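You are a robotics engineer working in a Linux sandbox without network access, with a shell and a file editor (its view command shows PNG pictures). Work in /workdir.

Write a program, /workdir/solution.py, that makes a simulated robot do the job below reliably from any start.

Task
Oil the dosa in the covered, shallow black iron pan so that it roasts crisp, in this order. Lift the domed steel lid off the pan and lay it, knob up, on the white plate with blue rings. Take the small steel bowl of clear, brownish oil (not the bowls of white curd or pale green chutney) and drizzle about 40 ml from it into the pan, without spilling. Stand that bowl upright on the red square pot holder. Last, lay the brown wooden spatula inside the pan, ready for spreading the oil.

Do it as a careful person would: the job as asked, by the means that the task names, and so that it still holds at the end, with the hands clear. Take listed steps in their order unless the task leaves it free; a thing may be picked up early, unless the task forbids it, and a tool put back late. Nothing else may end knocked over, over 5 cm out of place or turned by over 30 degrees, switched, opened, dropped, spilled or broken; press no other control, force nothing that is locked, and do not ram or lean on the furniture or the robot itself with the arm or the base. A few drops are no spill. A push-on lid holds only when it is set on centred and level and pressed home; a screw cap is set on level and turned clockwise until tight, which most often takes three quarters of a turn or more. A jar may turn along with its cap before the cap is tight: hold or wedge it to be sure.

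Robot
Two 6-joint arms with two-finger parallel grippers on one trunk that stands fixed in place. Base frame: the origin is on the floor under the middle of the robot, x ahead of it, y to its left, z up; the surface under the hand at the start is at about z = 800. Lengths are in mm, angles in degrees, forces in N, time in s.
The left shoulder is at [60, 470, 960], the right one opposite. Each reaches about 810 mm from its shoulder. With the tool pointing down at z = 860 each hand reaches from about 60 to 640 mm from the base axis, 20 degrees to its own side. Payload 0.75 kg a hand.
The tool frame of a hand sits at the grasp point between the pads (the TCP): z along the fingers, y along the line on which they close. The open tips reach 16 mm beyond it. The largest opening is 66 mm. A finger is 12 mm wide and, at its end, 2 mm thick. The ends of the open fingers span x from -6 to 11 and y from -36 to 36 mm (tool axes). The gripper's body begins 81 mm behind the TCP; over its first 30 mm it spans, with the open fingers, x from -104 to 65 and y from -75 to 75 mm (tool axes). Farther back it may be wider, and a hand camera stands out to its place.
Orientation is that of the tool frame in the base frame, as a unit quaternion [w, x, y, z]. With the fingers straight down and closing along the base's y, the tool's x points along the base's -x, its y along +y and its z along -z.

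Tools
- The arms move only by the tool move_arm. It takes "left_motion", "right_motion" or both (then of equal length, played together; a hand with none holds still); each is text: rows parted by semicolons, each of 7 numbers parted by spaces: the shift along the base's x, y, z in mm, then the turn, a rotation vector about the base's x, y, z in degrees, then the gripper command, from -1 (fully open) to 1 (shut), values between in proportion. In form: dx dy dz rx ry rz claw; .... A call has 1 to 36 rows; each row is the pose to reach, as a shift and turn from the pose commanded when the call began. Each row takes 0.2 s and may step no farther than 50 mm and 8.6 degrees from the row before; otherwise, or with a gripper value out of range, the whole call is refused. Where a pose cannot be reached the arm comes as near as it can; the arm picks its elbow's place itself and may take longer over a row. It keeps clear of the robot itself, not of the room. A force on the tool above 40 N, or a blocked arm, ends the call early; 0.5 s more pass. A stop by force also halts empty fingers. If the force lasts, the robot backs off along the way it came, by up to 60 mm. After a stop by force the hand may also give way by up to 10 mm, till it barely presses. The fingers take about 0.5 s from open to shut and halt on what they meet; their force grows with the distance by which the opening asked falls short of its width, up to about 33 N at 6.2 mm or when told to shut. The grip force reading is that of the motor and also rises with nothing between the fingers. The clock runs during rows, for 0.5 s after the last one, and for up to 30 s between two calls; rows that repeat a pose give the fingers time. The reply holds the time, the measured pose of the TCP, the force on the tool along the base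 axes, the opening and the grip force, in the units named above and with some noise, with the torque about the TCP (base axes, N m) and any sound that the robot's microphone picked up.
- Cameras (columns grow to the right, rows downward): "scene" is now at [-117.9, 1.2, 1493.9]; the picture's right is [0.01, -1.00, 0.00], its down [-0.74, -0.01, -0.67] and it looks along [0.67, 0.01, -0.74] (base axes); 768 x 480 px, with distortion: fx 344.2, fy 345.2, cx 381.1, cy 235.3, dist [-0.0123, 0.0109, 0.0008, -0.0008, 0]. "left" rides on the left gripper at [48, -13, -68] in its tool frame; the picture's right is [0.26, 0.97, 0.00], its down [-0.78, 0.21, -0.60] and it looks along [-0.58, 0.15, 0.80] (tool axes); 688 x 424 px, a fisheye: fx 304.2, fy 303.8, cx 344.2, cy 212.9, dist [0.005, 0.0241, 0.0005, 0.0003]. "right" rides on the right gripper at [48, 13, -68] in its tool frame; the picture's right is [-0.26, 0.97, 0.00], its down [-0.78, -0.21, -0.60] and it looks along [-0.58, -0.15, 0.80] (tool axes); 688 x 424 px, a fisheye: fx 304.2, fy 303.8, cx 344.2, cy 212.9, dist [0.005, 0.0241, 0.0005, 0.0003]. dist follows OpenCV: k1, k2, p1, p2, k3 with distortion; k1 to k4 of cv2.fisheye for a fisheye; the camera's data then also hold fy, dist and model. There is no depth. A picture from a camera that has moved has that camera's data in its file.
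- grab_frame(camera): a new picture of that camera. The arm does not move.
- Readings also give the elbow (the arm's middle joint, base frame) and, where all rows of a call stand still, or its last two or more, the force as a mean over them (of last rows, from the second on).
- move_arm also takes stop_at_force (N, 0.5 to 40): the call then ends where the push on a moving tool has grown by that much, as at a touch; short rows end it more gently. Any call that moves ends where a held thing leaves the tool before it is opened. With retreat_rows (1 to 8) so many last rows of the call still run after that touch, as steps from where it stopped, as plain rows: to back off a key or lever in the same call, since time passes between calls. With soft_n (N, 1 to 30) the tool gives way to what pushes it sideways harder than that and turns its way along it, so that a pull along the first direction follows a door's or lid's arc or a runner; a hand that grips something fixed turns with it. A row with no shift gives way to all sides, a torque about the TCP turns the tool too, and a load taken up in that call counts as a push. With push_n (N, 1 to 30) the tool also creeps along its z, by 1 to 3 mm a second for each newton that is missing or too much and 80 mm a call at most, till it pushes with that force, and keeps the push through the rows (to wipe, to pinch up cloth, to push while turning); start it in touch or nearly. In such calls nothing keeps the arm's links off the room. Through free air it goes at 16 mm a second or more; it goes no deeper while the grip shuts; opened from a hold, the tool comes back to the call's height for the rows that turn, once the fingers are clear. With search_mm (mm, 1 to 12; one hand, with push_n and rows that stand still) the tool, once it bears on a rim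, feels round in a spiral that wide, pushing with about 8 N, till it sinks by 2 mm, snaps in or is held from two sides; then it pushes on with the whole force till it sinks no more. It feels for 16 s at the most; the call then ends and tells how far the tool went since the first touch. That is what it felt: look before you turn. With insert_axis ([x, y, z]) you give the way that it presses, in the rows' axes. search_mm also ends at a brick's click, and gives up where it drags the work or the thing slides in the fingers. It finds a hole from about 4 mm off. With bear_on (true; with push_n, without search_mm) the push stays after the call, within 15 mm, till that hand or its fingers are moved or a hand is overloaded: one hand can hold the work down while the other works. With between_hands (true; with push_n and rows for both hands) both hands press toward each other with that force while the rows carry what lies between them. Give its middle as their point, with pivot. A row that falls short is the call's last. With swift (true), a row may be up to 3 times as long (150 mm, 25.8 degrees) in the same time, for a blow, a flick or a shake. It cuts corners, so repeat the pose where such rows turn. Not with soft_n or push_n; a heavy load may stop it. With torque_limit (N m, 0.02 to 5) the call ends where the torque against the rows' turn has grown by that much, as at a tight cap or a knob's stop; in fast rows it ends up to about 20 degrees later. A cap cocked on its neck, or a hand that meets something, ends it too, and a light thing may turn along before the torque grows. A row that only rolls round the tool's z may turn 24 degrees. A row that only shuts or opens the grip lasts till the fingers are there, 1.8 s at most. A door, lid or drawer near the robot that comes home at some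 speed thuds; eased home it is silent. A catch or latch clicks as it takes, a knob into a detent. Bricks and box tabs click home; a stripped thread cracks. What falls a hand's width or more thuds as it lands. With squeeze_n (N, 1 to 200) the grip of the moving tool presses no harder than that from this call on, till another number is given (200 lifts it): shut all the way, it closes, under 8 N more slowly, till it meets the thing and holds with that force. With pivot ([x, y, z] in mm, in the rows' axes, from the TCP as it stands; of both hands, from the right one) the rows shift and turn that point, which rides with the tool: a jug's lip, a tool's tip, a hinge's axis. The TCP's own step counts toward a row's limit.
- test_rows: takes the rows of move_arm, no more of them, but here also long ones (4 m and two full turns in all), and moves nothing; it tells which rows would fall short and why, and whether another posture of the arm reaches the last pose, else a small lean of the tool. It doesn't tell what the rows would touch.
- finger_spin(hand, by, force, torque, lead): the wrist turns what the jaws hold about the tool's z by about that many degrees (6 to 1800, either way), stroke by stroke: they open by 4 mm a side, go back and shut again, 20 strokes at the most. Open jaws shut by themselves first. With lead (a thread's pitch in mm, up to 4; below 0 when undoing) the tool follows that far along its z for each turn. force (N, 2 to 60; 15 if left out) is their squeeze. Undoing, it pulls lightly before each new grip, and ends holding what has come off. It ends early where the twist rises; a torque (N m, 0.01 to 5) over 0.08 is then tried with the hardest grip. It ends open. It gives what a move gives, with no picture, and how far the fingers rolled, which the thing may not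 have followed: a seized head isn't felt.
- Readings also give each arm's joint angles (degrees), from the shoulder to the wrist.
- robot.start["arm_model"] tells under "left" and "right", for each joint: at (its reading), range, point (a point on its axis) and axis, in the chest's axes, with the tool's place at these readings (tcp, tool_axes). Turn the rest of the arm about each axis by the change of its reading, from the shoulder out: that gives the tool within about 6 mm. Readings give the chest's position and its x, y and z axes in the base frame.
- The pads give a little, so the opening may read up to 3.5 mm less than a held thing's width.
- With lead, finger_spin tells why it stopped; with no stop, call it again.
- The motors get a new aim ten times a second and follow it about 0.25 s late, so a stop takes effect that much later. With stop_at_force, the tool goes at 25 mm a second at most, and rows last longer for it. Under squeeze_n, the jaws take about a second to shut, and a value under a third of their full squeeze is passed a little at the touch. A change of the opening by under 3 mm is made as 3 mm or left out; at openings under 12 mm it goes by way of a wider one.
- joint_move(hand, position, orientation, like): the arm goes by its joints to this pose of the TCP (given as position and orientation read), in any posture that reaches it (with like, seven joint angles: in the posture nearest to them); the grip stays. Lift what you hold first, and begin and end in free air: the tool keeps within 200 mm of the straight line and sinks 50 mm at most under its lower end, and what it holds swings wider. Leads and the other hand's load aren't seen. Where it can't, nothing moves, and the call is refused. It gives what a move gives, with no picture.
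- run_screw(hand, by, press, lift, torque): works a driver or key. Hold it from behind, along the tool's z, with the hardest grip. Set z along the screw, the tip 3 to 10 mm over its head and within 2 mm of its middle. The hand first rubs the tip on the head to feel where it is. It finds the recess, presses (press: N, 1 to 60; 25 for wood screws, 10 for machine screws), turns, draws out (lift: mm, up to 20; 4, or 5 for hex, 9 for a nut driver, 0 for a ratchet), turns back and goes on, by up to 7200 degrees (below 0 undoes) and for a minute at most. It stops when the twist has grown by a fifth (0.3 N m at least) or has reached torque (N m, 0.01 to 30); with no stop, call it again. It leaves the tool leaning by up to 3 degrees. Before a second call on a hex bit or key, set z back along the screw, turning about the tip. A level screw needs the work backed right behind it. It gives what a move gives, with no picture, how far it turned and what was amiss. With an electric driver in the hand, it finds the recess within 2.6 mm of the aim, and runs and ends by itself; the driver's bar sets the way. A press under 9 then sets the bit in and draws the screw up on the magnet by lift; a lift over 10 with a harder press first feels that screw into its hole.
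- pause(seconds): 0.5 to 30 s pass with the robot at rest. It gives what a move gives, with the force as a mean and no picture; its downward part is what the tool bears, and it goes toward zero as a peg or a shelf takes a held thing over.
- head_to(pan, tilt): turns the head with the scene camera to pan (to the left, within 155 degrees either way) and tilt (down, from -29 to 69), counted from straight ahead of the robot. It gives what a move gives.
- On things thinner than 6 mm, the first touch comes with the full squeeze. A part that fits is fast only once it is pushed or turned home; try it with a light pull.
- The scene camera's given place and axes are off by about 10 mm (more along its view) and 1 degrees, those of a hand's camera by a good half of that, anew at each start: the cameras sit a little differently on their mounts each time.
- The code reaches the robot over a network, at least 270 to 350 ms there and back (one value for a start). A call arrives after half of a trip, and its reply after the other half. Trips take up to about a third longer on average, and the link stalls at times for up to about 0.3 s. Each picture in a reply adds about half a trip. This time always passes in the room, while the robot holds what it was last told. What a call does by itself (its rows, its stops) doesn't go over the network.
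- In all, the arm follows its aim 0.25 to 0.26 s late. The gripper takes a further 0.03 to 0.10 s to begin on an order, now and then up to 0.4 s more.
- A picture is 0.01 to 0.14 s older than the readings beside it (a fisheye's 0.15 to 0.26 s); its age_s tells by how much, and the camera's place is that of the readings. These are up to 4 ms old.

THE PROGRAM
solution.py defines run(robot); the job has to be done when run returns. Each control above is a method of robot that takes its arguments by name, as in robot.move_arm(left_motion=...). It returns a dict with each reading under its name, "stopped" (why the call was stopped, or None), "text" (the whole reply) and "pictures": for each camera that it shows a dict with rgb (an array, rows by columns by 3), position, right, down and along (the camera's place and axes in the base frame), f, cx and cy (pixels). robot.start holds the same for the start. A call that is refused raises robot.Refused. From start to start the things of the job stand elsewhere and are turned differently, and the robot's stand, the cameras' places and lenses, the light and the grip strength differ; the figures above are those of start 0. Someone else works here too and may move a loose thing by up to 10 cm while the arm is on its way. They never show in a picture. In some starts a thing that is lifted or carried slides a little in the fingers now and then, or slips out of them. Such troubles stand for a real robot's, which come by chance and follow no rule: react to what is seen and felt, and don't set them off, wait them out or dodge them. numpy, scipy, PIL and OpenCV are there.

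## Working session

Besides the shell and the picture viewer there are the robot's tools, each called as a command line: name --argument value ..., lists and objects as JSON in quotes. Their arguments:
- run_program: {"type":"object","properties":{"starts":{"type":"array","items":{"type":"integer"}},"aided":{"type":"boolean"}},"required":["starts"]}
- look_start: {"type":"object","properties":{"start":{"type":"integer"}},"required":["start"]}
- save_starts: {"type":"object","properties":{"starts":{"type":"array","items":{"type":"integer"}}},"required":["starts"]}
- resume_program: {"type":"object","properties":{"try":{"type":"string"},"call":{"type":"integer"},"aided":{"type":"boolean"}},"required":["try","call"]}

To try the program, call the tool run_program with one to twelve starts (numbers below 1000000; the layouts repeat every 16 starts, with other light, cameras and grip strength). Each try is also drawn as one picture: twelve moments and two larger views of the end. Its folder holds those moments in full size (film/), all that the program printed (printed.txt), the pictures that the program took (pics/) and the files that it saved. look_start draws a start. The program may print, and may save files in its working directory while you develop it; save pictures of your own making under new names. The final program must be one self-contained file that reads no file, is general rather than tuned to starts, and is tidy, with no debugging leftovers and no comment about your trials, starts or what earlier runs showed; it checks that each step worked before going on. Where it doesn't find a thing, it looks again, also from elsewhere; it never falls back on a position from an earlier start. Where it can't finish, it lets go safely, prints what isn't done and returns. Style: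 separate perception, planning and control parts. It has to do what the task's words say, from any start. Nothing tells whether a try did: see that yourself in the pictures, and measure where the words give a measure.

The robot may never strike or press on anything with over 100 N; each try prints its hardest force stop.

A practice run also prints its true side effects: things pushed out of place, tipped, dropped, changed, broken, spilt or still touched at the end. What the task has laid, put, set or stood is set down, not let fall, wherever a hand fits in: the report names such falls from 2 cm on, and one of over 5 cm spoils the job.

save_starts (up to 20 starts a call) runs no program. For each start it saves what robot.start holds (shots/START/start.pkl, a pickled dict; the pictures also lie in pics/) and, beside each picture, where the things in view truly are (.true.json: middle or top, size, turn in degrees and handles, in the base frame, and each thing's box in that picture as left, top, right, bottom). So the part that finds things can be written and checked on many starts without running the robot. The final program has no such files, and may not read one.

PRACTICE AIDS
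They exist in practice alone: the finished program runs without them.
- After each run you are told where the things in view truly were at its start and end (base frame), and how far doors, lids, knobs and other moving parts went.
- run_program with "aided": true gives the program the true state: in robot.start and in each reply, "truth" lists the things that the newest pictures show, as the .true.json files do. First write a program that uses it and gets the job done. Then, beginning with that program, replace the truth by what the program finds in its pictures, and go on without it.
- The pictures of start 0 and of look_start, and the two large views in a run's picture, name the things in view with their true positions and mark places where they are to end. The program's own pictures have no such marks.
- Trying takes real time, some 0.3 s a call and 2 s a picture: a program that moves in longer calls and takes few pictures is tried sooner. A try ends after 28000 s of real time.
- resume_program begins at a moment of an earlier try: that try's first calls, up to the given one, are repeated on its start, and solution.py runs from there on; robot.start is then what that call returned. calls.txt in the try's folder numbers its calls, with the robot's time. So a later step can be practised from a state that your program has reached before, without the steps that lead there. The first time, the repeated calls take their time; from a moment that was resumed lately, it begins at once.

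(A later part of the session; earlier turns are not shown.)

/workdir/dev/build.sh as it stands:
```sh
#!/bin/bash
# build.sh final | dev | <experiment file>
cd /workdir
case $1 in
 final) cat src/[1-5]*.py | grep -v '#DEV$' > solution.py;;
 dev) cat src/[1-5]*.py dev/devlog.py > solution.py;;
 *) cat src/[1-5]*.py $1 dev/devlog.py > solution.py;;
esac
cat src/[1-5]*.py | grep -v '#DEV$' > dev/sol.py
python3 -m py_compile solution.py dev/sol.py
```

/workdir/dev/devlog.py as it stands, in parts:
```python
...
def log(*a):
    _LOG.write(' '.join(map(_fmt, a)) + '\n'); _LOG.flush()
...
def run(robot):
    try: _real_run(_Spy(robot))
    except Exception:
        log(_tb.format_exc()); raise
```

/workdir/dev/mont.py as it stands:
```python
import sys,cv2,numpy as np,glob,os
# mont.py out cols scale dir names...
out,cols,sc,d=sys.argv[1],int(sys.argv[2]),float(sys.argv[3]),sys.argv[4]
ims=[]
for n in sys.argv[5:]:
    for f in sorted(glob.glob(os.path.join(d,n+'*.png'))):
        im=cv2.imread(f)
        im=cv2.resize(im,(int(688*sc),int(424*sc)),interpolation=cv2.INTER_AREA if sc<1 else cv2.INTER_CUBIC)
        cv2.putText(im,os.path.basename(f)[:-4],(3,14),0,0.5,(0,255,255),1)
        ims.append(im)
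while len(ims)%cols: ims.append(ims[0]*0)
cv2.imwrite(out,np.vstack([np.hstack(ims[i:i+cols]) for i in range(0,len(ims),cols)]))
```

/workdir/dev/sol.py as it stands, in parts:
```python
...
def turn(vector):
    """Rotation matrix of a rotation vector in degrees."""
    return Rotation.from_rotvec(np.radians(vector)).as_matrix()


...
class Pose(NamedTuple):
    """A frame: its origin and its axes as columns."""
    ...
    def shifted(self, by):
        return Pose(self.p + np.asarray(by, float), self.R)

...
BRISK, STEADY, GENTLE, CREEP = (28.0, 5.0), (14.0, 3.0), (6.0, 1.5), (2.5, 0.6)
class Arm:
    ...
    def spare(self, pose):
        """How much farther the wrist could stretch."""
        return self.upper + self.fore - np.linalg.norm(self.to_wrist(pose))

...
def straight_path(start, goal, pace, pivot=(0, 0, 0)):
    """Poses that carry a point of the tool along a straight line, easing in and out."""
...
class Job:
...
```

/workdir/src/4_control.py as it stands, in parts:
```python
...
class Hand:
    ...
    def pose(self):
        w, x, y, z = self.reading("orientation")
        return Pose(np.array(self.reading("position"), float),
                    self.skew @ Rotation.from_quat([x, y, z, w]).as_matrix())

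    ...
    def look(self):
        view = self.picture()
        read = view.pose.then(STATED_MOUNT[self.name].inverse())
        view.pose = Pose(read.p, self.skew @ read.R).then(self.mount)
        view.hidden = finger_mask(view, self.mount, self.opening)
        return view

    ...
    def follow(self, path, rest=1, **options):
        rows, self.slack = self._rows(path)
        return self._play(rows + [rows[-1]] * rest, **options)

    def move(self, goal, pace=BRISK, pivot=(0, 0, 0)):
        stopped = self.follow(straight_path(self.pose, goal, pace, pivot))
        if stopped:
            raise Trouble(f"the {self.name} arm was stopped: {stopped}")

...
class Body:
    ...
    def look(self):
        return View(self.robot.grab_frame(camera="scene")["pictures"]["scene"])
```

```bash
cd /workdir && sed -i 's/log(_tb.format_exc()); raise/log(_tb.format_exc()); print(_tb.format_exc().splitlines()[-1][:150])/' dev/devlog.py; grep -v 'pic left' runs/011_start19/log.txt | cut -c1-170 | sed -n '27,200p' | grep -v '^  File\|~~' | awk 'NR<14 || NR>22' | cut -c1-150 | head -60
```

```text
  #25 move l 6 t 59.0 [384.7, 323.0, 888.7] hd -41.0 lean 16.8 yz -0.7 F [0.2, -0.4, 5.2] w 29.8 32.9 q [21, 0, 126, 10, 38, -28] 
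  #26 move l 3 t 60.5 [384.4, 323.0, 884.9] hd -41.0 lean 17.0 yz -0.7 F [0.8, -0.5, 5.4] w 29.8 33.0 q [21, 1, 127, 11, 37, -28] 
  #27 move l 3 t 61.9 [385.0, 322.8, 880.5] hd -41.1 lean 16.9 yz -0.8 F [-0.3, -0.7, 4.6] w 29.8 32.9 q [21, 2, 127, 11, 36, -28] 
  #28 move l 3 t 63.3 [384.4, 322.9, 878.2] hd -41.0 lean 17.1 yz -0.7 F [0.2, -2.1, 6.9] w 29.8 33.2 q [21, 2, 127, 11, 36, -28] 
  #29 move l 3 t 64.7 [384.6, 322.0, 876.1] hd -41.1 lean 17.2 yz -0.7 F [-1.1, -1.1, 7.5] w 29.8 33.0 q [21, 2, 128, 11, 35, -28] 
  #30 move l 3 t 66.1 [385.0, 321.8, 875.4] hd -41.1 lean 17.5 yz -0.7 F [-2.6, 0.8, 16.7] w 29.7 33.7 q [21, 2, 128, 12, 35, -29] 
  #31 move l 3 t 67.6 [385.9, 321.3, 875.3] hd -41.2 lean 17.8 yz -0.6 F [-5.2, 1.9, 21.3] w 29.7 33.3 q [21, 2, 128, 12, 34, -29] 
  #32 move l 2 t 68.8 [385.7, 321.4, 875.4] hd -41.2 lean 17.8 yz -0.6 F [-6.4, 2.1, 6.9] w 29.7 33.1 q [21, 2, 128, 12, 34, -29] 
  #33 move l 3 t 70.4 [385.3, 321.9, 873.8] hd -41.3 lean 17.5 yz -0.5 F [-1.3, -0.1, 4.1] w 65.7 0.1 q [21, 2, 128, 12, 34, -29] 
  #34 move l 11 t 73.5 [384.3, 322.9, 998.2] hd -41.2 lean 17.3 yz -0.8 F [2.7, -1.0, -9.4] w 65.7 0.1 q [21, -9, 114, 8, 60, -24] 
  #35 move l 10 t 76.3 [305.6, 457.7, 1124.5] hd -0.1 lean 21.6 yz -0.9 F [2.8, -0.8, -7.1] w 65.7 0.0 q [3, -34, 111, 0, 82, 3] 
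  #36 pic scene ('steel oil', [688.0, -166.0, 831.0], 0)
located pan with the dosa <[406.9  14.3 806. ] tilt [-0.1 -0.1] sup 0.84 yaw 0>
  #43 move r 6 t 93.2 [638.9, -133.9, 883.5] hd 44.7 lean 45.0 yz -5.0 F [-21.3, -11.0, 2.1] w 40.0 0.0 q [28, 44, 67, 20, 26, -34] 
  #44 pic right ('steel oil', [688.0, -166.0, 831.0], 0)
homing oil bowl <[ 682.8 -154.5  858.3] tilt [-0.1 -0.2] sup 0.83 yaw 0>
  #45 move r 4 t 96.0 [647.7, -125.4, 870.6] hd 45.2 lean 44.5 yz -4.7 F [-23.4, -12.7, 1.1] w 40.0 0.0 q [28, 48, 62, 19, 27, -33] 
  #46 move r 5 t 97.8 [649.6, -123.7, 851.5] hd 45.2 lean 44.9 yz -4.9 F [3.6, 1.8, 5.0] w 40.0 0.1 q [28, 50, 62, 21, 25, -35] 
  #47 pic right ('steel oil', [688.0, -166.0, 831.0], 0)
  #48 move r 3 t 100.0 [650.4, -124.0, 851.1] hd 45.5 lean 45.3 yz -5.6 F [10.3, 4.4, 6.7] w 7.3 33.5 q [28, 50, 63, 21, 24, -36] 
  #49 move r 7 t 102.2 [647.3, -124.6, 860.3] hd 45.4 lean 44.7 yz -11.7 F [22.9, 12.9, -8.2] w 5.7 32.7 q [30, 48, 64, 6, 24, -25] 
  #50 move r 4 t 103.8 [648.4, -123.4, 871.4] hd 45.3 lean 45.5 yz -12.2 F [-0.5, 1.4, -10.8] w 5.6 32.8 q [30, 47, 64, 6, 24, -25] 
  #51 pic right ('steel oil', [680.0, -167.0, 850.0], 2)
  #52 move r 21 t 109.3 [530.0, -144.1, 898.3] hd 55.6 lean 47.2 yz -12.7 F [16.1, 7.7, -9.2] w 2.7 33.4 q [32, 25, 100, 46, 12, -71] 
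  #53 move l 18 t 113.8 [366.2, 112.1, 1007.6] hd -81.6 lean 6.5 yz -0.2 F [-11.1, 12.5, -5.6] w 65.7 0.0 q [48, 19, 75, 4, 81, -34] 
  #55 move l 9 t 116.9 [370.0, 110.4, 1005.4] hd -82.3 lean 28.4 yz 0.6 F [12.6, -12.7, 2.5] w 65.7 0.1 q [42, 9, 94, 21, 56, -49] 
  #57 move r 27 t 123.5 [363.2, -6.8, 902.3] hd 86.1 lean 43.7 yz -11.2 F [-10.3, -10.6, 1.8] w 2.5 33.1 q [51, 23, 100, 46, 22, -78] 
  #58 move r 9 t 126.2 [330.3, 19.6, 890.2] hd 86.2 lean 42.9 yz -11.4 F [-4.5, -10.2, 3.6] w 3.4 33.3 q [57, 25, 100, 40, 18, -68] 
STATE [-1.5552169487620826, -44.99511984251552, -0.19211048555786045] [[-0.7024664031982536, -0.10088818900247519, -0.7045300034047589], [-0.008536658
  #61 move r 4 t 128.7 [337.8, 21.9, 891.9] hd 85.6 lean 46.2 yz -11.4 F [1.6, 2.0, 7.5] w 3.1 32.9 q [56, 26, 100, 55, 16, -82] 
  #63 move r 5 t 131.0 [331.2, 24.2, 884.3] hd 85.8 lean 42.3 yz -8.1 F [-8.1, -13.5, 2.1] w 3.8 32.9 q [56, 27, 98, 42, 20, -68] 
  #65 move r 6 t 133.6 [323.9, 15.6, 886.4] hd 87.1 lean 40.2 yz -13.7 F [11.5, 14.5, -4.3] w 3.4 33.3 q [59, 24, 100, 25, 18, -54] 
  #67 move r 4 t 135.7 [331.3, 18.6, 892.5] hd 85.5 lean 43.4 yz -11.7 F [-8.1, -10.9, 4.0] w 3.1 33.0 q [57, 25, 100, 40, 17, -68] 
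  #69 move r 11 t 139.2 [332.6, 17.3, 914.1] hd 84.4 lean 42.0 yz 7.6 F [-13.2, -13.9, -0.1] w 2.5 32.6 q [52, 26, 92, 46, 38, -61] 
  #70 move r 12 t 142.4 [335.8, 20.4, 927.7] hd 84.6 lean 43.8 yz 13.9 F [-11.0, -10.8, -1.4] w 2.4 33.1 q [50, 28, 88, 48, 45, -59] 
  #71 move r 2 t 143.6 [335.6, 19.9, 928.0] hd 84.3 lean 43.7 yz 14.3 F [5.5, 5.5, -4.8] w 2.4 33.0 q [50, 28, 87, 48, 45, -58] 
TILT 25 25.53
  #73 paus r 1 t 148.9 [336.1, 20.0, 929.2] hd 84.4 lean 43.8 yz 14.1 F [6.0, 6.1, -4.1] w 2.2 33.1 q [50, 27, 87, 48, 45, -58] 
  #75 move r 10 t 152.2 [329.1, 23.2, 901.0] hd 87.5 lean 44.0 yz -11.6 F [6.4, 10.5, 4.1] w 2.4 33.1 q [57, 24, 99, 42, 19, -71] 
  #76 move r 3 t 153.6 [330.8, 18.2, 883.9] hd 86.0 lean 42.5 yz -11.4 F [3.3, 1.1, 5.4] w 3.4 32.8 q [57, 26, 100, 40, 17, -68] 
  #77 paus r 1 t 156.5 [330.2, 17.8, 881.9] hd 86.0 lean 42.3 yz -11.3 F [0.4, -2.2, 5.8] w 3.5 33.3 q [57, 26, 100, 40, 17, -68] 
  #79 move r 13 t 160.4 [336.4, 15.0, 917.8] hd 84.3 lean 42.7 yz 10.8 F [-12.2, -11.9, -1.2] w 2.4 32.4 q [50, 27, 90, 48, 41, -61] 
  #80 move r 11 t 163.4 [338.3, 18.9, 932.7] hd 84.2 lean 44.6 yz 17.1 F [-14.1, -13.9, -1.0] w 2.4 33.3 q [49, 28, 86, 50, 48, -57] 
TILT 28 28.36
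  #82 paus r 1 t 168.7 [339.2, 19.7, 933.2] hd 84.3 lean 44.8 yz 17.1 F [-9.1, -8.9, -0.2] w 2.2 32.8 q [49, 28, 86, 50, 48, -57] 
  #84 move r 11 t 172.5 [328.5, 24.0, 901.2] hd 86.8 lean 44.0 yz -11.6 F [6.6, 11.1, 3.7] w 2.4 33.8 q [57, 24, 99, 41, 18, -69] 
  #85 move r 3 t 173.9 [331.5, 17.4, 886.1] hd 85.8 lean 42.6 yz -11.1 F [0.9, 3.9, 6.7] w 3.4 32.9 q [57, 25, 100, 40, 18, -67] 
  #86 paus r 1 t 176.7 [332.0, 16.5, 884.3] hd 85.8 lean 42.3 yz -11.0 F [0.9, 1.1, 5.6] w 3.4 32.9 q [57, 25, 100, 40, 18, -67] 
  #88 move r 14 t 180.9 [335.6, 16.2, 918.4] hd 83.9 lean 43.0 yz 13.6 F [-13.2, -13.3, -0.2] w 2.4 32.8 q [50, 28, 89, 48, 44, -59] 
  #89 move r 12 t 184.1 [340.6, 19.3, 939.3] hd 84.0 lean 45.4 yz 20.0 F [-14.5, -13.4, -1.8] w 2.4 32.7 q [48, 29, 84, 50, 51, -55] 
  #90 move r 2 t 185.3 [340.4, 19.6, 939.5] hd 84.4 lean 45.9 yz 19.9 F [3.2, 4.4, 3.3] w 2.2 33.3 q [48, 29, 84, 51, 51, -56] 
TILT 31 31.14
  #92 paus r 1 t 190.6 [340.1, 19.1, 938.2] hd 84.3 lean 45.8 yz 20.1 F [1.9, 1.7, 1.4] w 2.2 33.1 q [48, 29, 84, 51, 51, -56] 
  #94 move r 12 t 194.3 [329.3, 22.6, 898.9] hd 87.1 lean 44.1 yz -12.0 F [6.7, 8.4, 2.5] w 2.2 33.2 q [57, 24, 100, 42, 18, -71] 
  #95 move r 3 t 195.7 [329.1, 19.4, 885.3] hd 86.2 lean 42.8 yz -11.3 F [2.5, 2.0, 7.8] w 3.4 33.5 q [57, 25, 100, 41, 17, -69] 
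  #96 paus r 1 t 198.5 [328.5, 19.3, 884.1] hd 86.3 lean 42.6 yz -11.2 F [1.2, 2.0, 6.1] w 3.4 33.2 q [57, 26, 100, 41, 17, -69] 
  #98 move r 16 t 203.0 [340.8, 15.7, 926.7] hd 83.2 lean 43.4 yz 16.7 F [-13.0, -14.5, -0.5] w 2.2 33.1 q [49, 28, 86, 48, 47, -57] 
  #99 move r 12 t 206.2 [342.5, 18.0, 940.3] hd 84.1 lean 46.7 yz 22.9 F [-14.7, -12.1, -0.7] w 2.2 33.2 q [47, 30, 82, 52, 54, -55] 
  #100 move r 2 t 207.5 [342.1, 19.3, 941.0] hd 83.4 lean 46.7 yz 23.4 F [-6.1, -6.7, -6.0] w 2.2 32.8 q [47, 30, 82, 52, 54, -54] 
TILT 34 34.67
```

```bash
cd /workdir && tail -36 runs/011_start19/log.txt | cut -c1-170 | head -24; grep 'pic left\|TILT' runs/011_start19/log.txt | tail -24 | cut -c1-70
```

```text
  #103 pic left ('steel oil', [341.0, 27.0, 888.0], 61)
  #104 move r 13 t 216.7 [329.0, 21.2, 898.6] hd 87.6 lean 43.7 yz -11.8 F [7.1, 10.2, 3.4] w 2.2 33.7 q [57, 24, 99, 42, 19, -71] 
  #105 move r 3 t 218.1 [329.2, 18.9, 887.9] hd 86.5 lean 42.7 yz -11.3 F [2.8, 1.1, 7.3] w 3.2 33.0 q [57, 25, 100, 40, 18, -68] 
  #106 paus r 1 t 221.0 [328.6, 18.5, 884.7] hd 86.5 lean 42.5 yz -11.2 F [1.0, -0.2, 6.1] w 3.4 33.5 q [57, 25, 100, 40, 18, -68] 
  #107 pic left ('steel oil', [380.0, 16.0, 840.0], 7)
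  #108 move l 18 t 226.2 [303.7, 458.9, 1122.8] hd -0.2 lean 21.0 yz -0.9 F [2.0, -1.6, -7.8] w 65.7 0.0 q [2, -34, 111, 0, 82, 2] 
  #109 pic scene ('steel oil', [380.0, 16.0, 840.0], 7)
located pot holder <[ 412.9 -285.8  807. ] tilt [0.  0.1] sup 0.68 yaw 0>
  #110 move r 4 t 230.9 [333.1, 17.0, 893.1] hd 85.6 lean 42.6 yz -11.2 F [-1.8, -1.1, -7.2] w 2.8 32.7 q [57, 24, 100, 38, 18, -65] 
  #111 move r 35 t 238.8 [372.8, -264.6, 898.9] hd 63.1 lean 44.9 yz -11.6 F [12.1, 7.6, -5.8] w 2.1 33.0 q [23, -3, 141, 87, 19, -124] 
  #112 move r 2 t 240.0 [372.1, -266.8, 894.1] hd 63.5 lean 45.1 yz -12.2 F [2.2, 2.1, 4.6] w 2.1 33.2 q [23, -3, 142, 92, 20, -130] 
  #113 pic scene ('steel oil', [428.0, -237.0, 868.0], 65)
  #114 move r 5 t 242.3 [374.6, -266.1, 876.1] hd 63.0 lean 45.6 yz -12.6 F [0.5, 0.6, 6.7] w 2.0 33.1 q [23, 1, 143, 107, 20, -146] 
  #115 move r 3 t 243.7 [374.0, -266.5, 872.1] hd 62.8 lean 45.5 yz -12.4 F [2.8, 1.3, 7.2] w 2.0 33.1 q [23, 2, 143, 109, 20, -148] 
  #116 move r 3 t 245.1 [373.1, -266.3, 866.9] hd 63.0 lean 45.3 yz -12.4 F [2.7, 2.8, 6.8] w 2.0 33.0 q [23, 3, 143, 112, 21, -151] 
  #117 move r 3 t 246.6 [371.9, -266.6, 862.1] hd 63.4 lean 45.0 yz -12.4 F [1.5, 2.0, 5.1] w 2.0 33.2 q [23, 4, 144, 113, 21, -153] 
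  #118 move r 3 t 248.0 [372.3, -267.4, 858.2] hd 63.1 lean 44.9 yz -12.2 F [1.8, 0.5, 5.2] w 2.0 32.9 q [23, 4, 144, 115, 21, -155] 
  #119 move r 3 t 249.4 [372.3, -267.2, 855.1] hd 63.2 lean 44.7 yz -12.3 F [2.2, 1.8, 6.3] w 2.0 33.1 q [23, 5, 144, 117, 22, -157]  heard: thud
  #120 move r 3 t 250.9 [372.7, -266.6, 852.7] hd 63.0 lean 45.1 yz -12.3 F [-0.3, 0.3, 6.5] w 2.0 33.1 q [23, 6, 144, 119, 22, -159] 
  #121 move r 3 t 252.3 [372.8, -266.5, 850.1] hd 62.9 lean 45.2 yz -12.3 F [1.0, 1.3, 6.9] w 2.0 32.2 q [23, 6, 144, 121, 22, -161] 
  #122 move r 3 t 253.7 [373.0, -265.8, 847.4] hd 63.2 lean 45.3 yz -12.5 F [0.5, 1.8, 8.1] w 2.0 33.4 q [23, 7, 144, 122, 23, -162] 
  #123 move r 3 t 255.1 [374.2, -265.5, 844.9] hd 63.2 lean 45.6 yz -12.8 F [2.0, 0.7, 9.0] w 2.0 32.9 q [23, 8, 144, 125, 24, -165] 
  #124 move r 3 t 256.6 [374.6, -264.5, 843.4] hd 63.3 lean 46.1 yz -13.0 F [-0.9, 0.3, 11.0] w 2.1 32.9 q [23, 8, 144, 126, 24, -167] 
  #125 move r 3 t 258.0 [374.8, -264.7, 840.1] hd 63.2 lean 46.1 yz -12.9 F [-0.4, 2.6, 10.8] w 2.2 33.2 q [23, 9, 144, 128, 25, -168] 
  #54 pic left ('steel oil', [565.0, -164.0, 842.0], 27)
  #56 pic left ('steel oil', [564.0, -164.0, 842.0], 27)
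  #59 pic left ('steel oil', [378.0, 11.0, 842.0], 12)
  #60 pic left ('steel oil', [378.0, 12.0, 842.0], 12)
  #62 pic left ('steel oil', [385.0, 17.0, 843.0], 14)
  #64 pic left ('steel oil', [381.0, 17.0, 840.0], 7)
  #66 pic left ('steel oil', [375.0, 8.0, 840.0], 7)
  #68 pic left ('steel oil', [378.0, 14.0, 843.0], 14)
TILT 25 25.53
  #72 pic left ('steel oil', [343.0, 24.0, 870.0], 53)
  #74 pic left ('steel oil', [344.0, 24.0, 871.0], 53)
  #78 pic left ('steel oil', [383.0, 12.0, 839.0], 4)
TILT 28 28.36
  #81 pic left ('steel oil', [343.0, 24.0, 876.0], 55)
  #83 pic left ('steel oil', [344.0, 25.0, 876.0], 55)
  #87 pic left ('steel oil', [383.0, 12.0, 840.0], 7)
TILT 31 31.14
  #91 pic left ('steel oil', [343.0, 26.0, 883.0], 58)
  #93 pic left ('steel oil', [342.0, 26.0, 882.0], 58)
  #97 pic left ('steel oil', [380.0, 16.0, 840.0], 7)
TILT 34 34.67
  #101 pic left ('steel oil', [341.0, 26.0, 886.0], 61)
  #103 pic left ('steel oil', [341.0, 27.0, 888.0], 61)
  #107 pic left ('steel oil', [380.0, 16.0, 840.0], 7)
```

View /workdir/runs/011_start19/film.png

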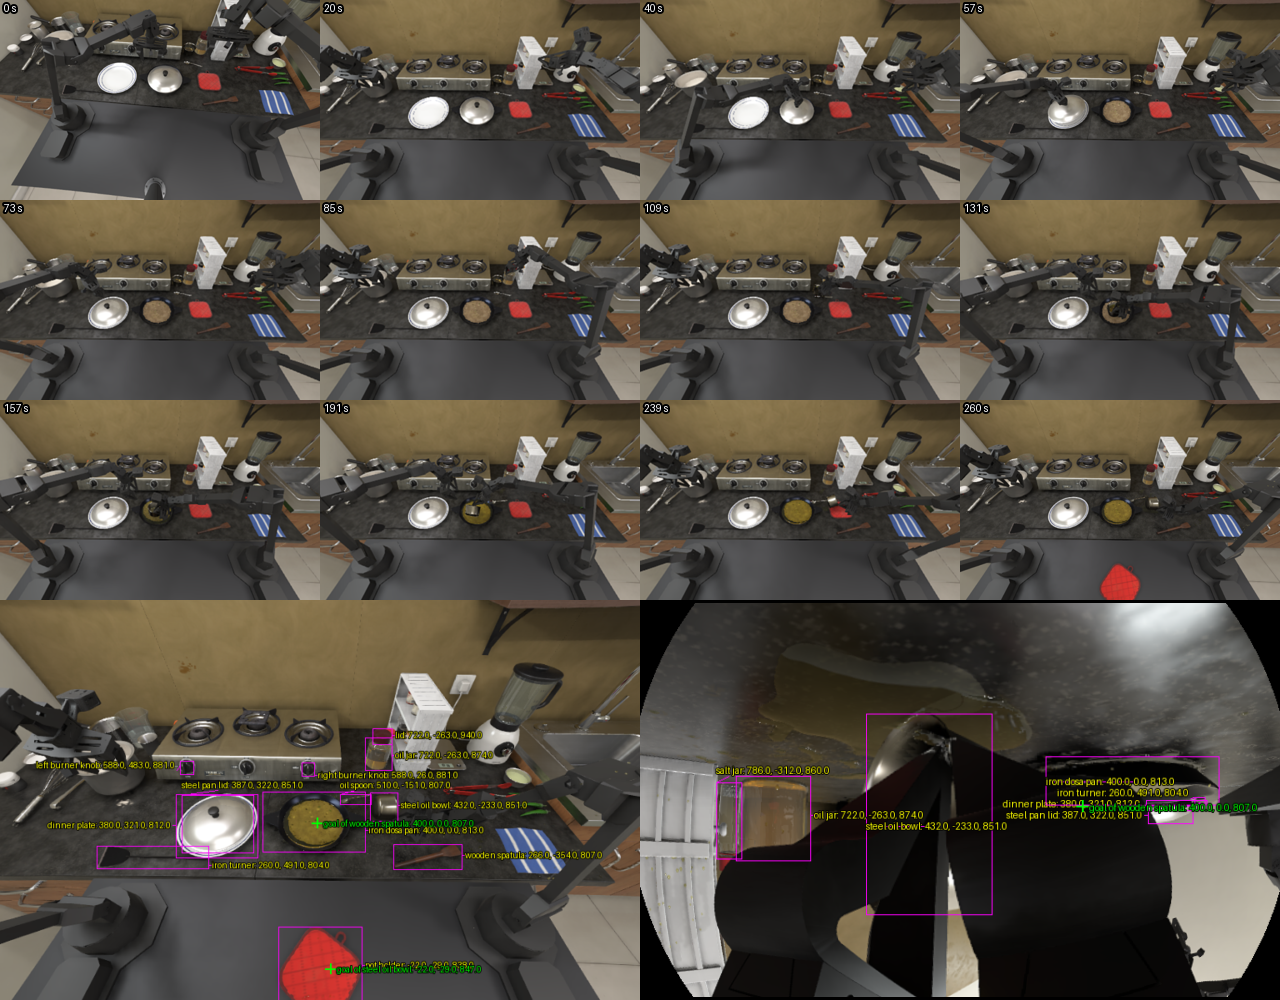

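```bash
cd /workdir && rm -f /tmp/g/*; for p in v047_right v051_right v059_left v074_left; do cp runs/011_start19/$p.png /tmp/g/a19_$p.png; done; grep -n 'pic right\|move r' runs/011_start24/log.txt | sed -n '12,24p' | cut -c1-150; grep 'pic left\|TILT' runs/011_start24/log.txt | tail -24 | cut -c1-70; for s in 16 18; do grep -v '^ *File\|~~\|^    ' runs/011_start$s/log.txt | tail -13 | cut -c1-150; done; cat runs/011_start19/calls.txt | sed -n 50,53p | cut -c1-200
```

```text
55:  #44 move r 4 t 94.3 [651.7, -134.8, 874.6] hd 45.0 lean 45.9 yz -3.4 F [-22.3, -11.1, 2.5] w 40.0 0.0 q [26, 47, 64, 25, 27, -38] 
56:  #45 move r 5 t 96.1 [650.9, -132.8, 855.2] hd 45.2 lean 46.0 yz -3.2 F [5.3, 1.6, 5.5] w 40.0 0.1 q [26, 49, 64, 28, 24, -41] 
57:  #46 pic right ('steel oil', [688.0, -166.0, 831.0], 0)
58:  #47 move r 3 t 98.2 [651.6, -133.0, 854.5] hd 45.5 lean 46.3 yz -4.0 F [2.7, -0.1, 3.9] w 7.7 32.1 q [26, 49, 64, 28, 24, -42] 
59:  #48 move r 7 t 100.5 [649.3, -133.8, 865.4] hd 45.3 lean 45.4 yz -9.9 F [22.2, 10.4, -9.2] w 6.4 32.0 q [28, 47, 66, 13, 23, -32] 
60:  #49 move r 4 t 102.1 [651.4, -132.7, 877.6] hd 45.3 lean 46.8 yz -10.7 F [17.7, 7.0, -8.7] w 6.2 32.0 q [28, 46, 66, 13, 22, -32] 
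61:  #50 pic right ('steel oil', [681.0, -167.0, 854.0], 2)
62:  #51 move r 22 t 107.8 [528.6, -152.5, 895.4] hd 55.4 lean 47.5 yz -11.0 F [15.3, 7.9, -8.5] w 6.2 32.1 q [30, 25, 101, 57, 13, -81] 
67:  #56 move r 27 t 121.9 [349.9, -32.8, 897.1] hd 85.5 lean 45.1 yz -10.3 F [-7.9, -9.0, -1.9] w 6.2 32.4 q [50, 20, 108, 62, 20, -93] 
68:  #57 move r 9 t 124.6 [316.3, -5.3, 891.1] hd 86.1 lean 44.8 yz -10.6 F [-6.7, -12.8, 2.0] w 6.2 31.6 q [56, 21, 108, 59, 16, -87] 
72:  #60 move r 3 t 126.9 [323.9, -2.6, 892.2] hd 85.1 lean 48.1 yz -10.9 F [0.9, 2.4, 2.2] w 6.2 32.0 q [55, 21, 108, 75, 15, -103] 
74:  #62 move r 5 t 129.2 [318.1, -1.0, 885.2] hd 85.7 lean 43.8 yz -7.7 F [-6.2, -9.4, 1.5] w 6.2 32.1 q [56, 22, 106, 57, 18, -83] 
76:  #64 move r 6 t 131.7 [312.1, -8.1, 887.3] hd 86.7 lean 42.5 yz -13.6 F [11.0, 12.8, -8.8] w 6.2 32.2 q [58, 20, 108, 43, 13, -72] 
  #53 pic left ('steel oil', [563.0, -179.0, 874.0], 4)
  #55 pic left ('steel oil', [563.0, -179.0, 874.0], 4)
  #58 pic left ('steel oil', [360.0, -12.0, 870.0], 2)
  #59 pic left ('steel oil', [360.0, -12.0, 870.0], 2)
  #61 pic left ('steel oil', [368.0, -7.0, 872.0], 5)
  #63 pic left ('steel oil', [360.0, -7.0, 862.0], 2)
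  #65 pic left ('steel oil', [357.0, -16.0, 868.0], 4)
  #68 pic left ('steel oil', [361.0, -12.0, 866.0], 2)
TILT 25 24.77
  #71 pic left ('steel oil', [354.0, -12.0, 893.0], 24)
  #73 pic left ('steel oil', [355.0, -11.0, 894.0], 23)
  #76 pic left ('steel oil', [359.0, -11.0, 863.0], 2)
TILT 28 28.23
  #79 pic left ('steel oil', [354.0, -11.0, 897.0], 27)
  #81 pic left ('steel oil', [354.0, -11.0, 897.0], 27)
  #85 pic left ('steel oil', [361.0, -10.0, 869.0], 3)
TILT 31 31.08
  #88 pic left ('steel oil', [354.0, -11.0, 900.0], 30)
  #90 pic left ('steel oil', [355.0, -10.0, 900.0], 30)
  #94 pic left ('steel oil', [362.0, -11.0, 869.0], 3)
TILT 34 34.07
  #97 pic left ('steel oil', [355.0, -10.0, 902.0], 33)
  #99 pic left ('steel oil', [356.0, -9.0, 903.0], 33)
  #102 pic left ('steel oil', [359.0, -10.0, 866.0], 2)
  #47 pic right ('steel oil', [738.0, -116.0, 831.0], 0)
homing oil bowl <[ 728.9 -102.7  856.2] tilt [ 0.2 -0. ] sup 0.88 yaw 0>
  #48 move r 4 t 100.8 [694.7, -71.8, 878.9] hd 45.1 lean 59.4 yz -0.5 F [-22.3, -10.7, 5.7] w 40.0 0.1 q [28, 61, 43, 40, 23, -46] 
  #49 move r 5 t 102.6 [693.5, -71.2, 857.2] hd 45.5 lean 59.0 yz -0.3 F [-9.6, -4.3, 7.7] w 40.0 0.0 q [28, 63, 43, 42, 22, -50] 
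  #50 pic right ('steel oil', [738.0, -116.0, 831.0], 0)
  #51 move r 3 t 104.7 [695.5, -72.5, 857.8] hd 45.0 lean 59.4 yz -0.5 F [0.6, -0.8, 5.4] w 8.3 26.0 q [28, 63, 43, 42, 21, -50] 
  #52 move r 7 t 106.9 [694.5, -74.0, 868.3] hd 45.5 lean 58.3 yz -7.3 F [31.3, 12.7, -11.2] w 5.0 26.3 q [29, 61, 44, 31, 20, -44] 
  #53 move r 4 t 108.5 [694.2, -73.7, 869.5] hd 45.1 lean 58.2 yz -7.0 F [13.4, 4.7, -14.3] w 5.0 26.0 q [30, 61, 44, 30, 20, -43] 
  #54 pic right ('steel oil', [733.0, -110.0, 836.0], 9)
  #55 move r 22 t 110.3 [691.5, -72.6, 870.5] hd 45.2 lean 57.9 yz -6.7 F [-27.2, -10.8, 2.3] w 5.0 25.9 q [30, 60, 45, 30, 20, -43] stopped in row 3 
Traceback (most recent call last):
<run_path>.Trouble: the right arm was stopped: stopped in row 3 (right hand): the force on the tool passed its limit at 40 N (the readings are from af

  #46 pic right ('steel oil', [738.0, -166.0, 831.0], 0)
homing oil bowl <[ 741.5 -172.2  862.3] tilt [0.3 0.1] sup 0.83 yaw 0>
  #47 move r 4 t 103.2 [707.4, -142.3, 878.4] hd 45.1 lean 50.9 yz 0.2 F [-29.0, -11.1, 2.4] w 40.1 0.0 q [22, 59, 43, 33, 34, -43] 
  #48 move r 5 t 105.0 [707.4, -141.4, 859.3] hd 45.2 lean 51.1 yz 0.3 F [5.5, 1.2, 5.6] w 40.1 0.0 q [22, 60, 44, 35, 32, -46] 
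  #49 pic right ('steel oil', [738.0, -166.0, 831.0], 0)
  #50 move r 3 t 107.3 [707.9, -141.0, 858.5] hd 45.4 lean 51.6 yz -0.1 F [10.4, 2.1, 6.7] w 8.4 23.3 q [22, 60, 44, 36, 32, -47] 
  #51 move r 7 t 109.5 [705.5, -143.5, 863.3] hd 45.3 lean 50.1 yz -5.7 F [35.8, 13.6, -10.2] w 6.7 23.0 q [23, 58, 47, 28, 29, -43] 
  #52 move r 5 t 111.4 [707.5, -140.7, 877.3] hd 45.3 lean 51.0 yz -6.9 F [5.1, 2.0, -11.5] w 6.7 23.3 q [24, 57, 46, 26, 29, -42] 
  #53 pic right ('steel oil', [732.0, -165.0, 851.0], 2)
  #54 move r 22 t 113.3 [704.3, -140.2, 873.2] hd 45.6 lean 50.5 yz -6.3 F [-26.3, -9.7, -1.8] w 6.7 23.1 q [24, 57, 47, 27, 29, -43] stopped in row 3
Traceback (most recent call last):
<run_path>.Trouble: the right arm was stopped: stopped in row 3 (right hand): the force on the tool passed its limit at 40 N (the readings are from af

50 103.8 s move_arm
51 104.1 s grab_frame
52 109.3 s move_arm
53 113.8 s move_arm
```

```bash
cd /workdir && cp runs/011_start24/v050_right.png /tmp/g/b24_v050.png; cp runs/011_start24/v058_left.png /tmp/g/b24_v058.png;  cp runs/011_start24/v099_left.png /tmp/g/b24_v099.png; cp runs/011_start24/v102_left.png /tmp/g/b24_v102.png; cp runs/011_start24/v104_scene.png /tmp/g/b24_v104.png; python3 dev/mont.py /tmp/m.png 3 0.9 /tmp/g a b
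```

```text
(no output)
```

View /tmp/m.png

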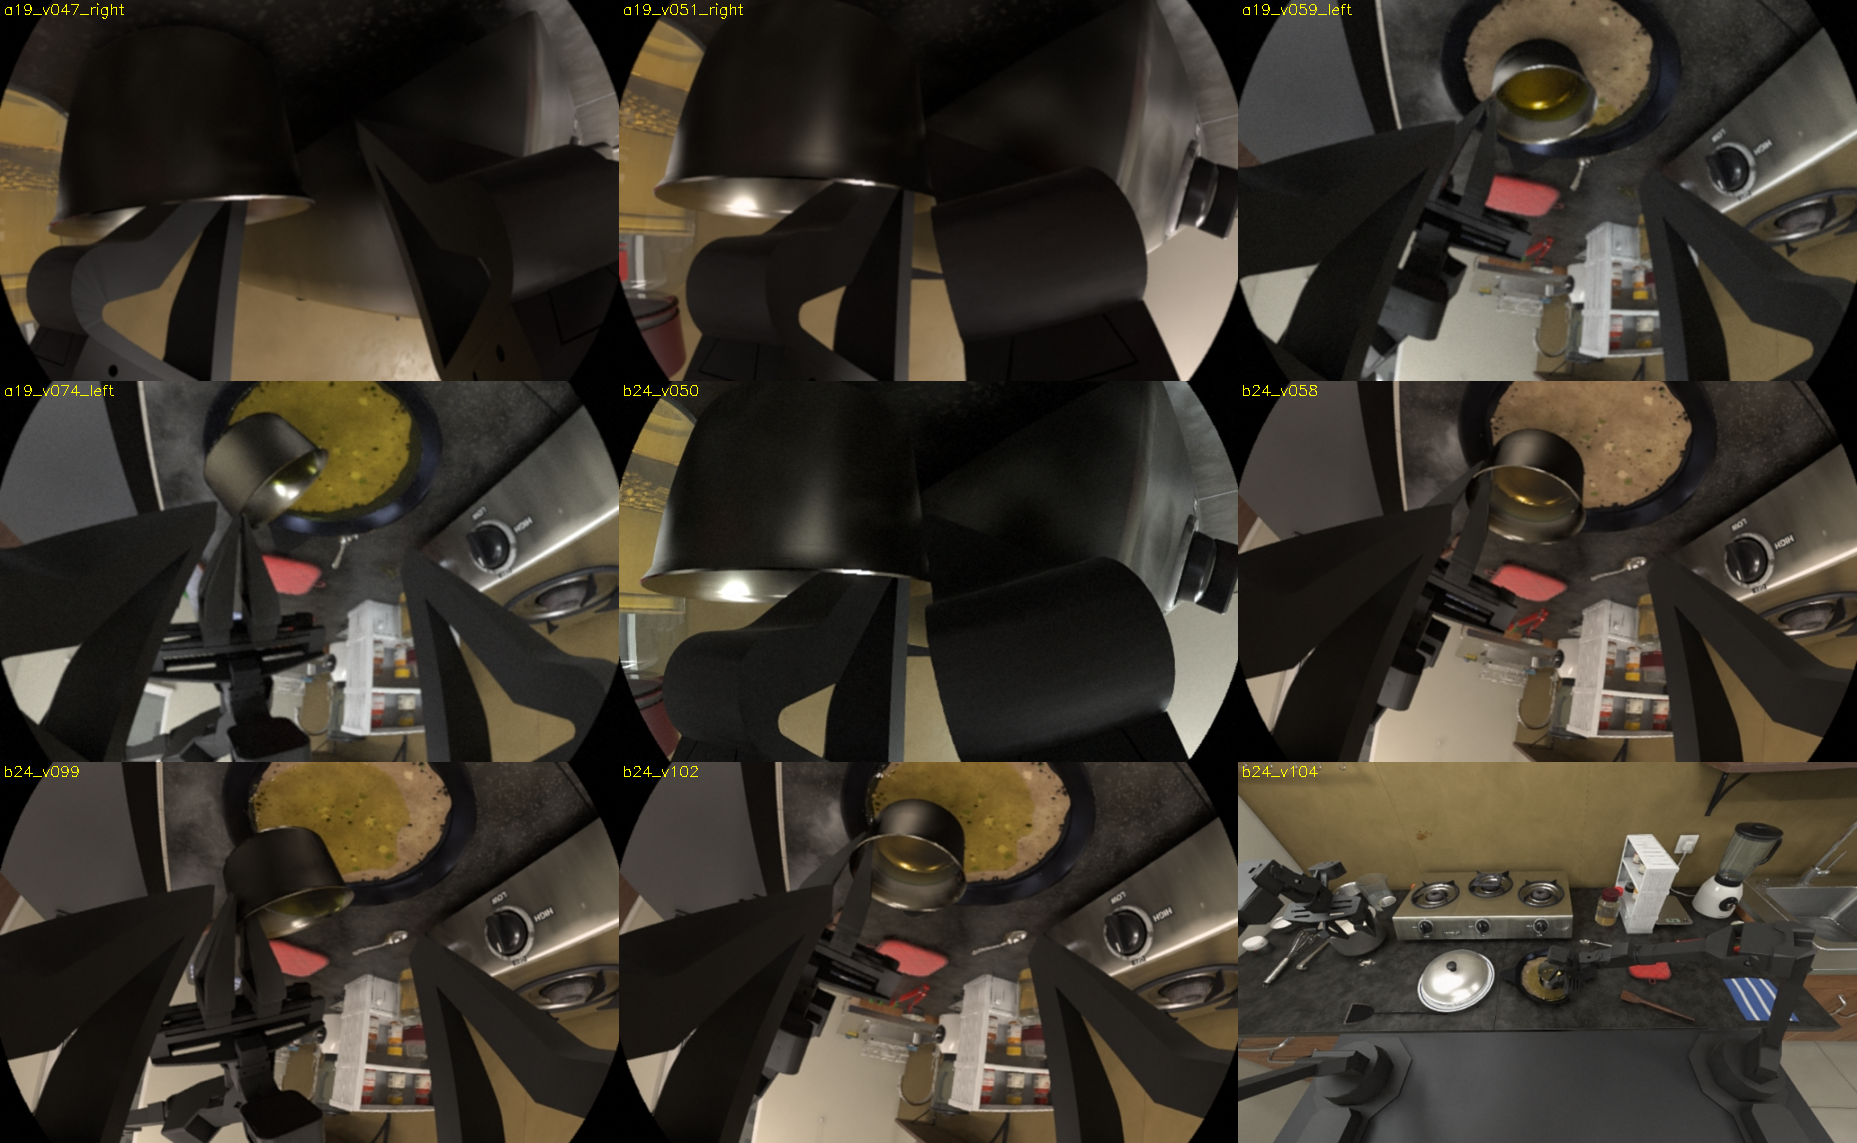

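```bash
cd /workdir
cat > dev/e10.py <<'E'
def run(robot):
    J=Job(robot); B=J.body; L,R=J.left,J.right
    R.claw=1.0; R.slack=np.array([0,-1.,0]); R.load='bowl'
    g=R.pose; goal=g.shifted([-70,-8,3])
    for i in range(14):
        d=goal.p-R.pose.p
        if np.linalg.norm(d)<8: break
        s=R.follow(straight_path(R.pose,Pose(R.pose.p+d*min(1,20/np.linalg.norm(d)),g.R),(1.0,1)))
        log('spare',R.arm.spare(R.pose))
    R.look()
E
bash dev/build.sh dev/e10.py
```

```text
(no output)
```

resume_program --try "011_start18" --call 53 --aided true

```text
start 18: the program ran to its end; ended at 134 s after 6 calls; force stops 1, the hardest at 40 N; side effects: oil bowl is still touched; picture: runs/012_start18/film.png
truly, at the start (base frame, mm): steel pan lid middle [450.0, 0.0, 852.0], turned -90.0 degrees; dinner plate middle [495.0, 400.0, 812.0], turned -93.0 degrees; steel oil bowl middle [738.0, -166.0, 831.0], turned -90.0 degrees; iron dosa pan middle [450.0, 0.0, 813.0], turned -90.0 degrees; pot holder middle [471.0, -303.0, 806.0], turned 54.0 degrees; wooden spatula middle [298.0, -419.0, 807.0], turned -72.0 degrees; right burner knob middle [638.0, 26.0, 881.0], turned to 0.0 degrees (shut 0.0, open 170.0); middle burner knob middle [638.0, 257.0, 881.0], turned to 0.0 degrees (shut 0.0, open 170.0)
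truly, at the end (base frame, mm): steel pan lid middle [494.0, 400.0, 851.0], turned -73.0 degrees; dinner plate middle [495.0, 400.0, 812.0], turned -93.0 degrees; steel oil bowl middle [661.0, -171.0, 854.0], turned -98.0 degrees; iron dosa pan middle [450.0, 0.0, 813.0], turned -90.0 degrees; pot holder middle [471.0, -303.0, 806.0], turned 54.0 degrees; wooden spatula middle [298.0, -419.0, 807.0], turned -72.0 degrees; oil spoon middle [615.0, -200.0, 807.0], turned 82.0 degrees; right burner knob middle [638.0, 26.0, 881.0], turned to 0.0 degrees (shut 0.0, open 170.0); oil jar middle [772.0, -263.0, 874.0], turned -72.0 degrees; lid middle [772.0, -263.0, 940.0], turned -72.0 degrees; ragi dosa middle [450.0, 0.0, 805.0], its own corners [[420.0, 92.0, 805.0], [354.0, -12.0, 805.0], [462.0, -94.0, 805.0], [546.0, 2.0, 805.0]], 100% lying open; drip tray middle [828.0, 27.0, 905.0], turned -70.0 degrees; burner head middle [828.0, 27.0, 913.0], turned -90.0 degrees; low pan support middle [828.0, 27.0, 925.0], turned -45.0 degrees; salt jar middle [836.0, -312.0, 860.0], turned -90.0 degrees; lid middle [836.0, -312.0, 913.0], turned -90.0 degrees
truly, parts that move: right burner knob turns from 0 (shut) to 170 (open) degrees: 0 at the start, 0 to 0 on the way, 0 at the end; middle burner knob turns from 0 (shut) to 170 (open) degrees: 0 at the start, 0 to 0 on the way, 0 at the end; left burner knob turns from 0 (shut) to 170 (open) degrees: 0 at the start, 0 to 0 on the way, 0 at the end; spice rack drawer slides from 0 (shut) to 70 (open) mm: 0 at the start, 0 to 0 on the way, 0 at the end
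```

```bash
cd /workdir && d=$(ls -d runs/* | tail -1); echo $d; cut -c1-140 $d/log.txt
```

```text
runs/012_start18
  #1 move r 22 t 113.3 [705.3, -140.2, 875.4] hd 45.4 lean 50.7 yz -6.5 F [-24.6, -9.4, -1.4] w 6.7 23.0 q [24, 57, 47, 27, 29, -43] stopped
spare 29.23
  #2 move r 21 t 118.4 [686.3, -145.3, 857.9] hd 45.6 lean 49.6 yz -7.0 F [29.7, 10.9, -9.7] w 6.7 22.4 q [24, 53, 57, 30, 24, -47]  stops s
spare 47.52
  #3 move r 22 t 123.7 [667.2, -146.1, 860.6] hd 45.0 lean 50.3 yz -6.2 F [27.3, 10.2, -11.4] w 6.5 23.2 q [25, 49, 65, 36, 20, -52]  stops 
spare 66.62
  #4 move r 22 t 128.9 [652.6, -147.2, 874.3] hd 45.3 lean 51.4 yz -7.2 F [23.0, 9.4, -10.6] w 6.5 22.8 q [25, 45, 72, 40, 17, -57]  stops s
spare 82.11
  #5 move r 18 t 133.4 [636.3, -147.6, 880.9] hd 45.2 lean 51.2 yz -7.0 F [22.1, 9.9, -11.8] w 6.5 22.6 q [26, 41, 76, 42, 16, -59]  stops s
spare 95.84
  #6 pic right ('steel oil', [661.0, -171.0, 854.0], 3)
```

```bash
cd /workdir && cat > dev/e10.py <<'E'
def run(robot):
    J=Job(robot); B=J.body; L,R=J.left,J.right
    R.claw=1.0; R.slack=np.array([0,-1.,0]); R.load='bowl'
    g=R.pose
    for i in range(1,11):
        R.move(Pose(g.p+np.array([-18,-2,1])*i,turn([0,0,1.5*i])@g.R),GENTLE); R.look()
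E
bash dev/build.sh dev/e10.py
```

```text
(no output)
```

resume_program --try "011_start19" --call 51 --aided true

```text
start 19: the program ran to its end; ended at 113 s after 7 calls; force stops 0; side effects: none; picture: runs/013_start19/film.png
truly, at the start (base frame, mm): steel pan lid middle [400.0, 0.0, 852.0], turned -90.0 degrees; dinner plate middle [380.0, 320.0, 812.0], turned -90.0 degrees; steel oil bowl middle [688.0, -166.0, 831.0], turned -90.0 degrees; iron dosa pan middle [400.0, 0.0, 813.0], turned -90.0 degrees; pot holder middle [429.0, -301.0, 806.0], turned -88.0 degrees; wooden spatula middle [266.0, -354.0, 807.0], turned -74.0 degrees; right burner knob middle [588.0, 26.0, 881.0], turned to 0.0 degrees (shut 0.0, open 170.0); middle burner knob middle [588.0, 257.0, 881.0], turned to 0.0 degrees (shut 0.0, open 170.0); oil spoon middle [565.0, -200.0, 807.0], turned 82.0 degrees; low pan support middle [778.0, 27.0, 925.0], turned -45.0 degrees; burner head middle [778.0, 27.0, 913.0], turned -90.0 degrees; drip tray middle [778.0, 27.0, 905.0], turned -70.0 degrees
truly, at the end (base frame, mm): steel pan lid middle [387.0, 322.0, 851.0], turned -76.0 degrees; dinner plate middle [380.0, 321.0, 812.0], turned -91.0 degrees; steel oil bowl middle [623.0, -166.0, 831.0], turned -82.0 degrees; iron dosa pan middle [400.0, 0.0, 813.0], turned -90.0 degrees; pot holder middle [429.0, -301.0, 806.0], turned -88.0 degrees; wooden spatula middle [266.0, -354.0, 807.0], turned -74.0 degrees; oil spoon middle [559.0, -200.0, 807.0], turned 83.0 degrees; right burner knob middle [588.0, 26.0, 881.0], turned to 0.0 degrees (shut 0.0, open 170.0); oil jar middle [722.0, -263.0, 874.0], turned -72.0 degrees; lid middle [722.0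, -263.0, 940.0], turned -72.0 degrees; ragi dosa middle [400.0, 0.0, 805.0], its own corners [[370.0, 92.0, 805.0], [304.0, -12.0, 805.0], [412.0, -94.0, 805.0], [496.0, 2.0, 805.0]], 100% lying open; drip tray middle [778.0, 27.0, 905.0], turned -70.0 degrees; burner head middle [778.0, 27.0, 913.0], turned -90.0 degrees; low pan support middle [778.0, 27.0, 925.0], turned -45.0 degrees; salt jar middle [786.0, -312.0, 860.0], turned -90.0 degrees; lid middle [786.0, -312.0, 913.0], turned -90.0 degrees
truly, parts that move: right burner knob turns from 0 (shut) to 170 (open) degrees: 0 at the start, 0 to 0 on the way, 0 at the end; middle burner knob turns from 0 (shut) to 170 (open) degrees: 0 at the start, 0 to 0 on the way, 0 at the end; left burner knob turns from 0 (shut) to 170 (open) degrees: 0 at the start, 0 to 0 on the way, 0 at the end
<run_path>.Trouble: the bowl slipped out of the fingers
```

```bash
cd /workdir && d=$(ls -d runs/* | tail -1); echo $d; cut -c1-140 $d/log.txt
```

```text
runs/013_start19
  #1 move r 5 t 106.1 [633.7, -126.4, 877.9] hd 46.9 lean 46.0 yz -12.5 F [25.1, 13.7, -8.5] w 5.5 33.5 q [30, 44, 70, 9, 21, -29] 
  #2 pic right ('steel oil', [667.0, -169.0, 857.0], 3)
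  #3 move r 5 t 108.4 [610.8, -125.8, 876.5] hd 48.4 lean 45.8 yz -12.2 F [22.2, 12.9, -9.1] w 5.5 33.1 q [31, 40, 77, 13, 18, -33] 
  #4 pic right ('steel oil', [645.0, -168.0, 855.0], 3)
  #5 move r 4 t 110.5 [595.5, -129.5, 874.7] hd 49.9 lean 45.6 yz -11.9 F [20.9, 11.6, -7.6] w 5.5 32.8 q [31, 38, 81, 19, 16, -40] 
  #6 pic right ('steel oil', [631.0, -170.0, 854.0], 3)
  #7 move r 5 t 113.2 [577.0, -130.4, 885.1] hd 51.2 lean 46.5 yz -12.7 F [3.0, 2.5, 0.7] w 0.0 25.9 q [32, 34, 87, 22, 14, -44] stopped in 
Traceback (most recent call last):
  File "solution.py", line 1050, in run
    try: _real_run(_Spy(robot))
         ~~~~~~~~~^^^^^^^^^^^^^
  File "solution.py", line 1010, in run
    R.move(Pose(g.p+np.array([-18,-2,1])*i,turn([0,0,1.5*i])@g.R),GENTLE); R.look()
    ~~~~~~^^^^^^^^^^^^^^^^^^^^^^^^^^^^^^^^^^^^^^^^^^^^^^^^^^^^^^^^^^^^^^^
  File "solution.py", line 797, in move
    stopped = self.follow(straight_path(self.pose, goal, pace, pivot))
  File "solution.py", line 794, in follow
    return self._play(rows + [rows[-1]] * rest, **options)
           ~~~~~~~~~~^^^^^^^^^^^^^^^^^^^^^^^^^^^^^^^^^^^^^
  File "solution.py", line 786, in _play
    raise Trouble(f"the {lost} slipped out of the fingers")
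<run_path>.Trouble: the bowl slipped out of the fingers
```

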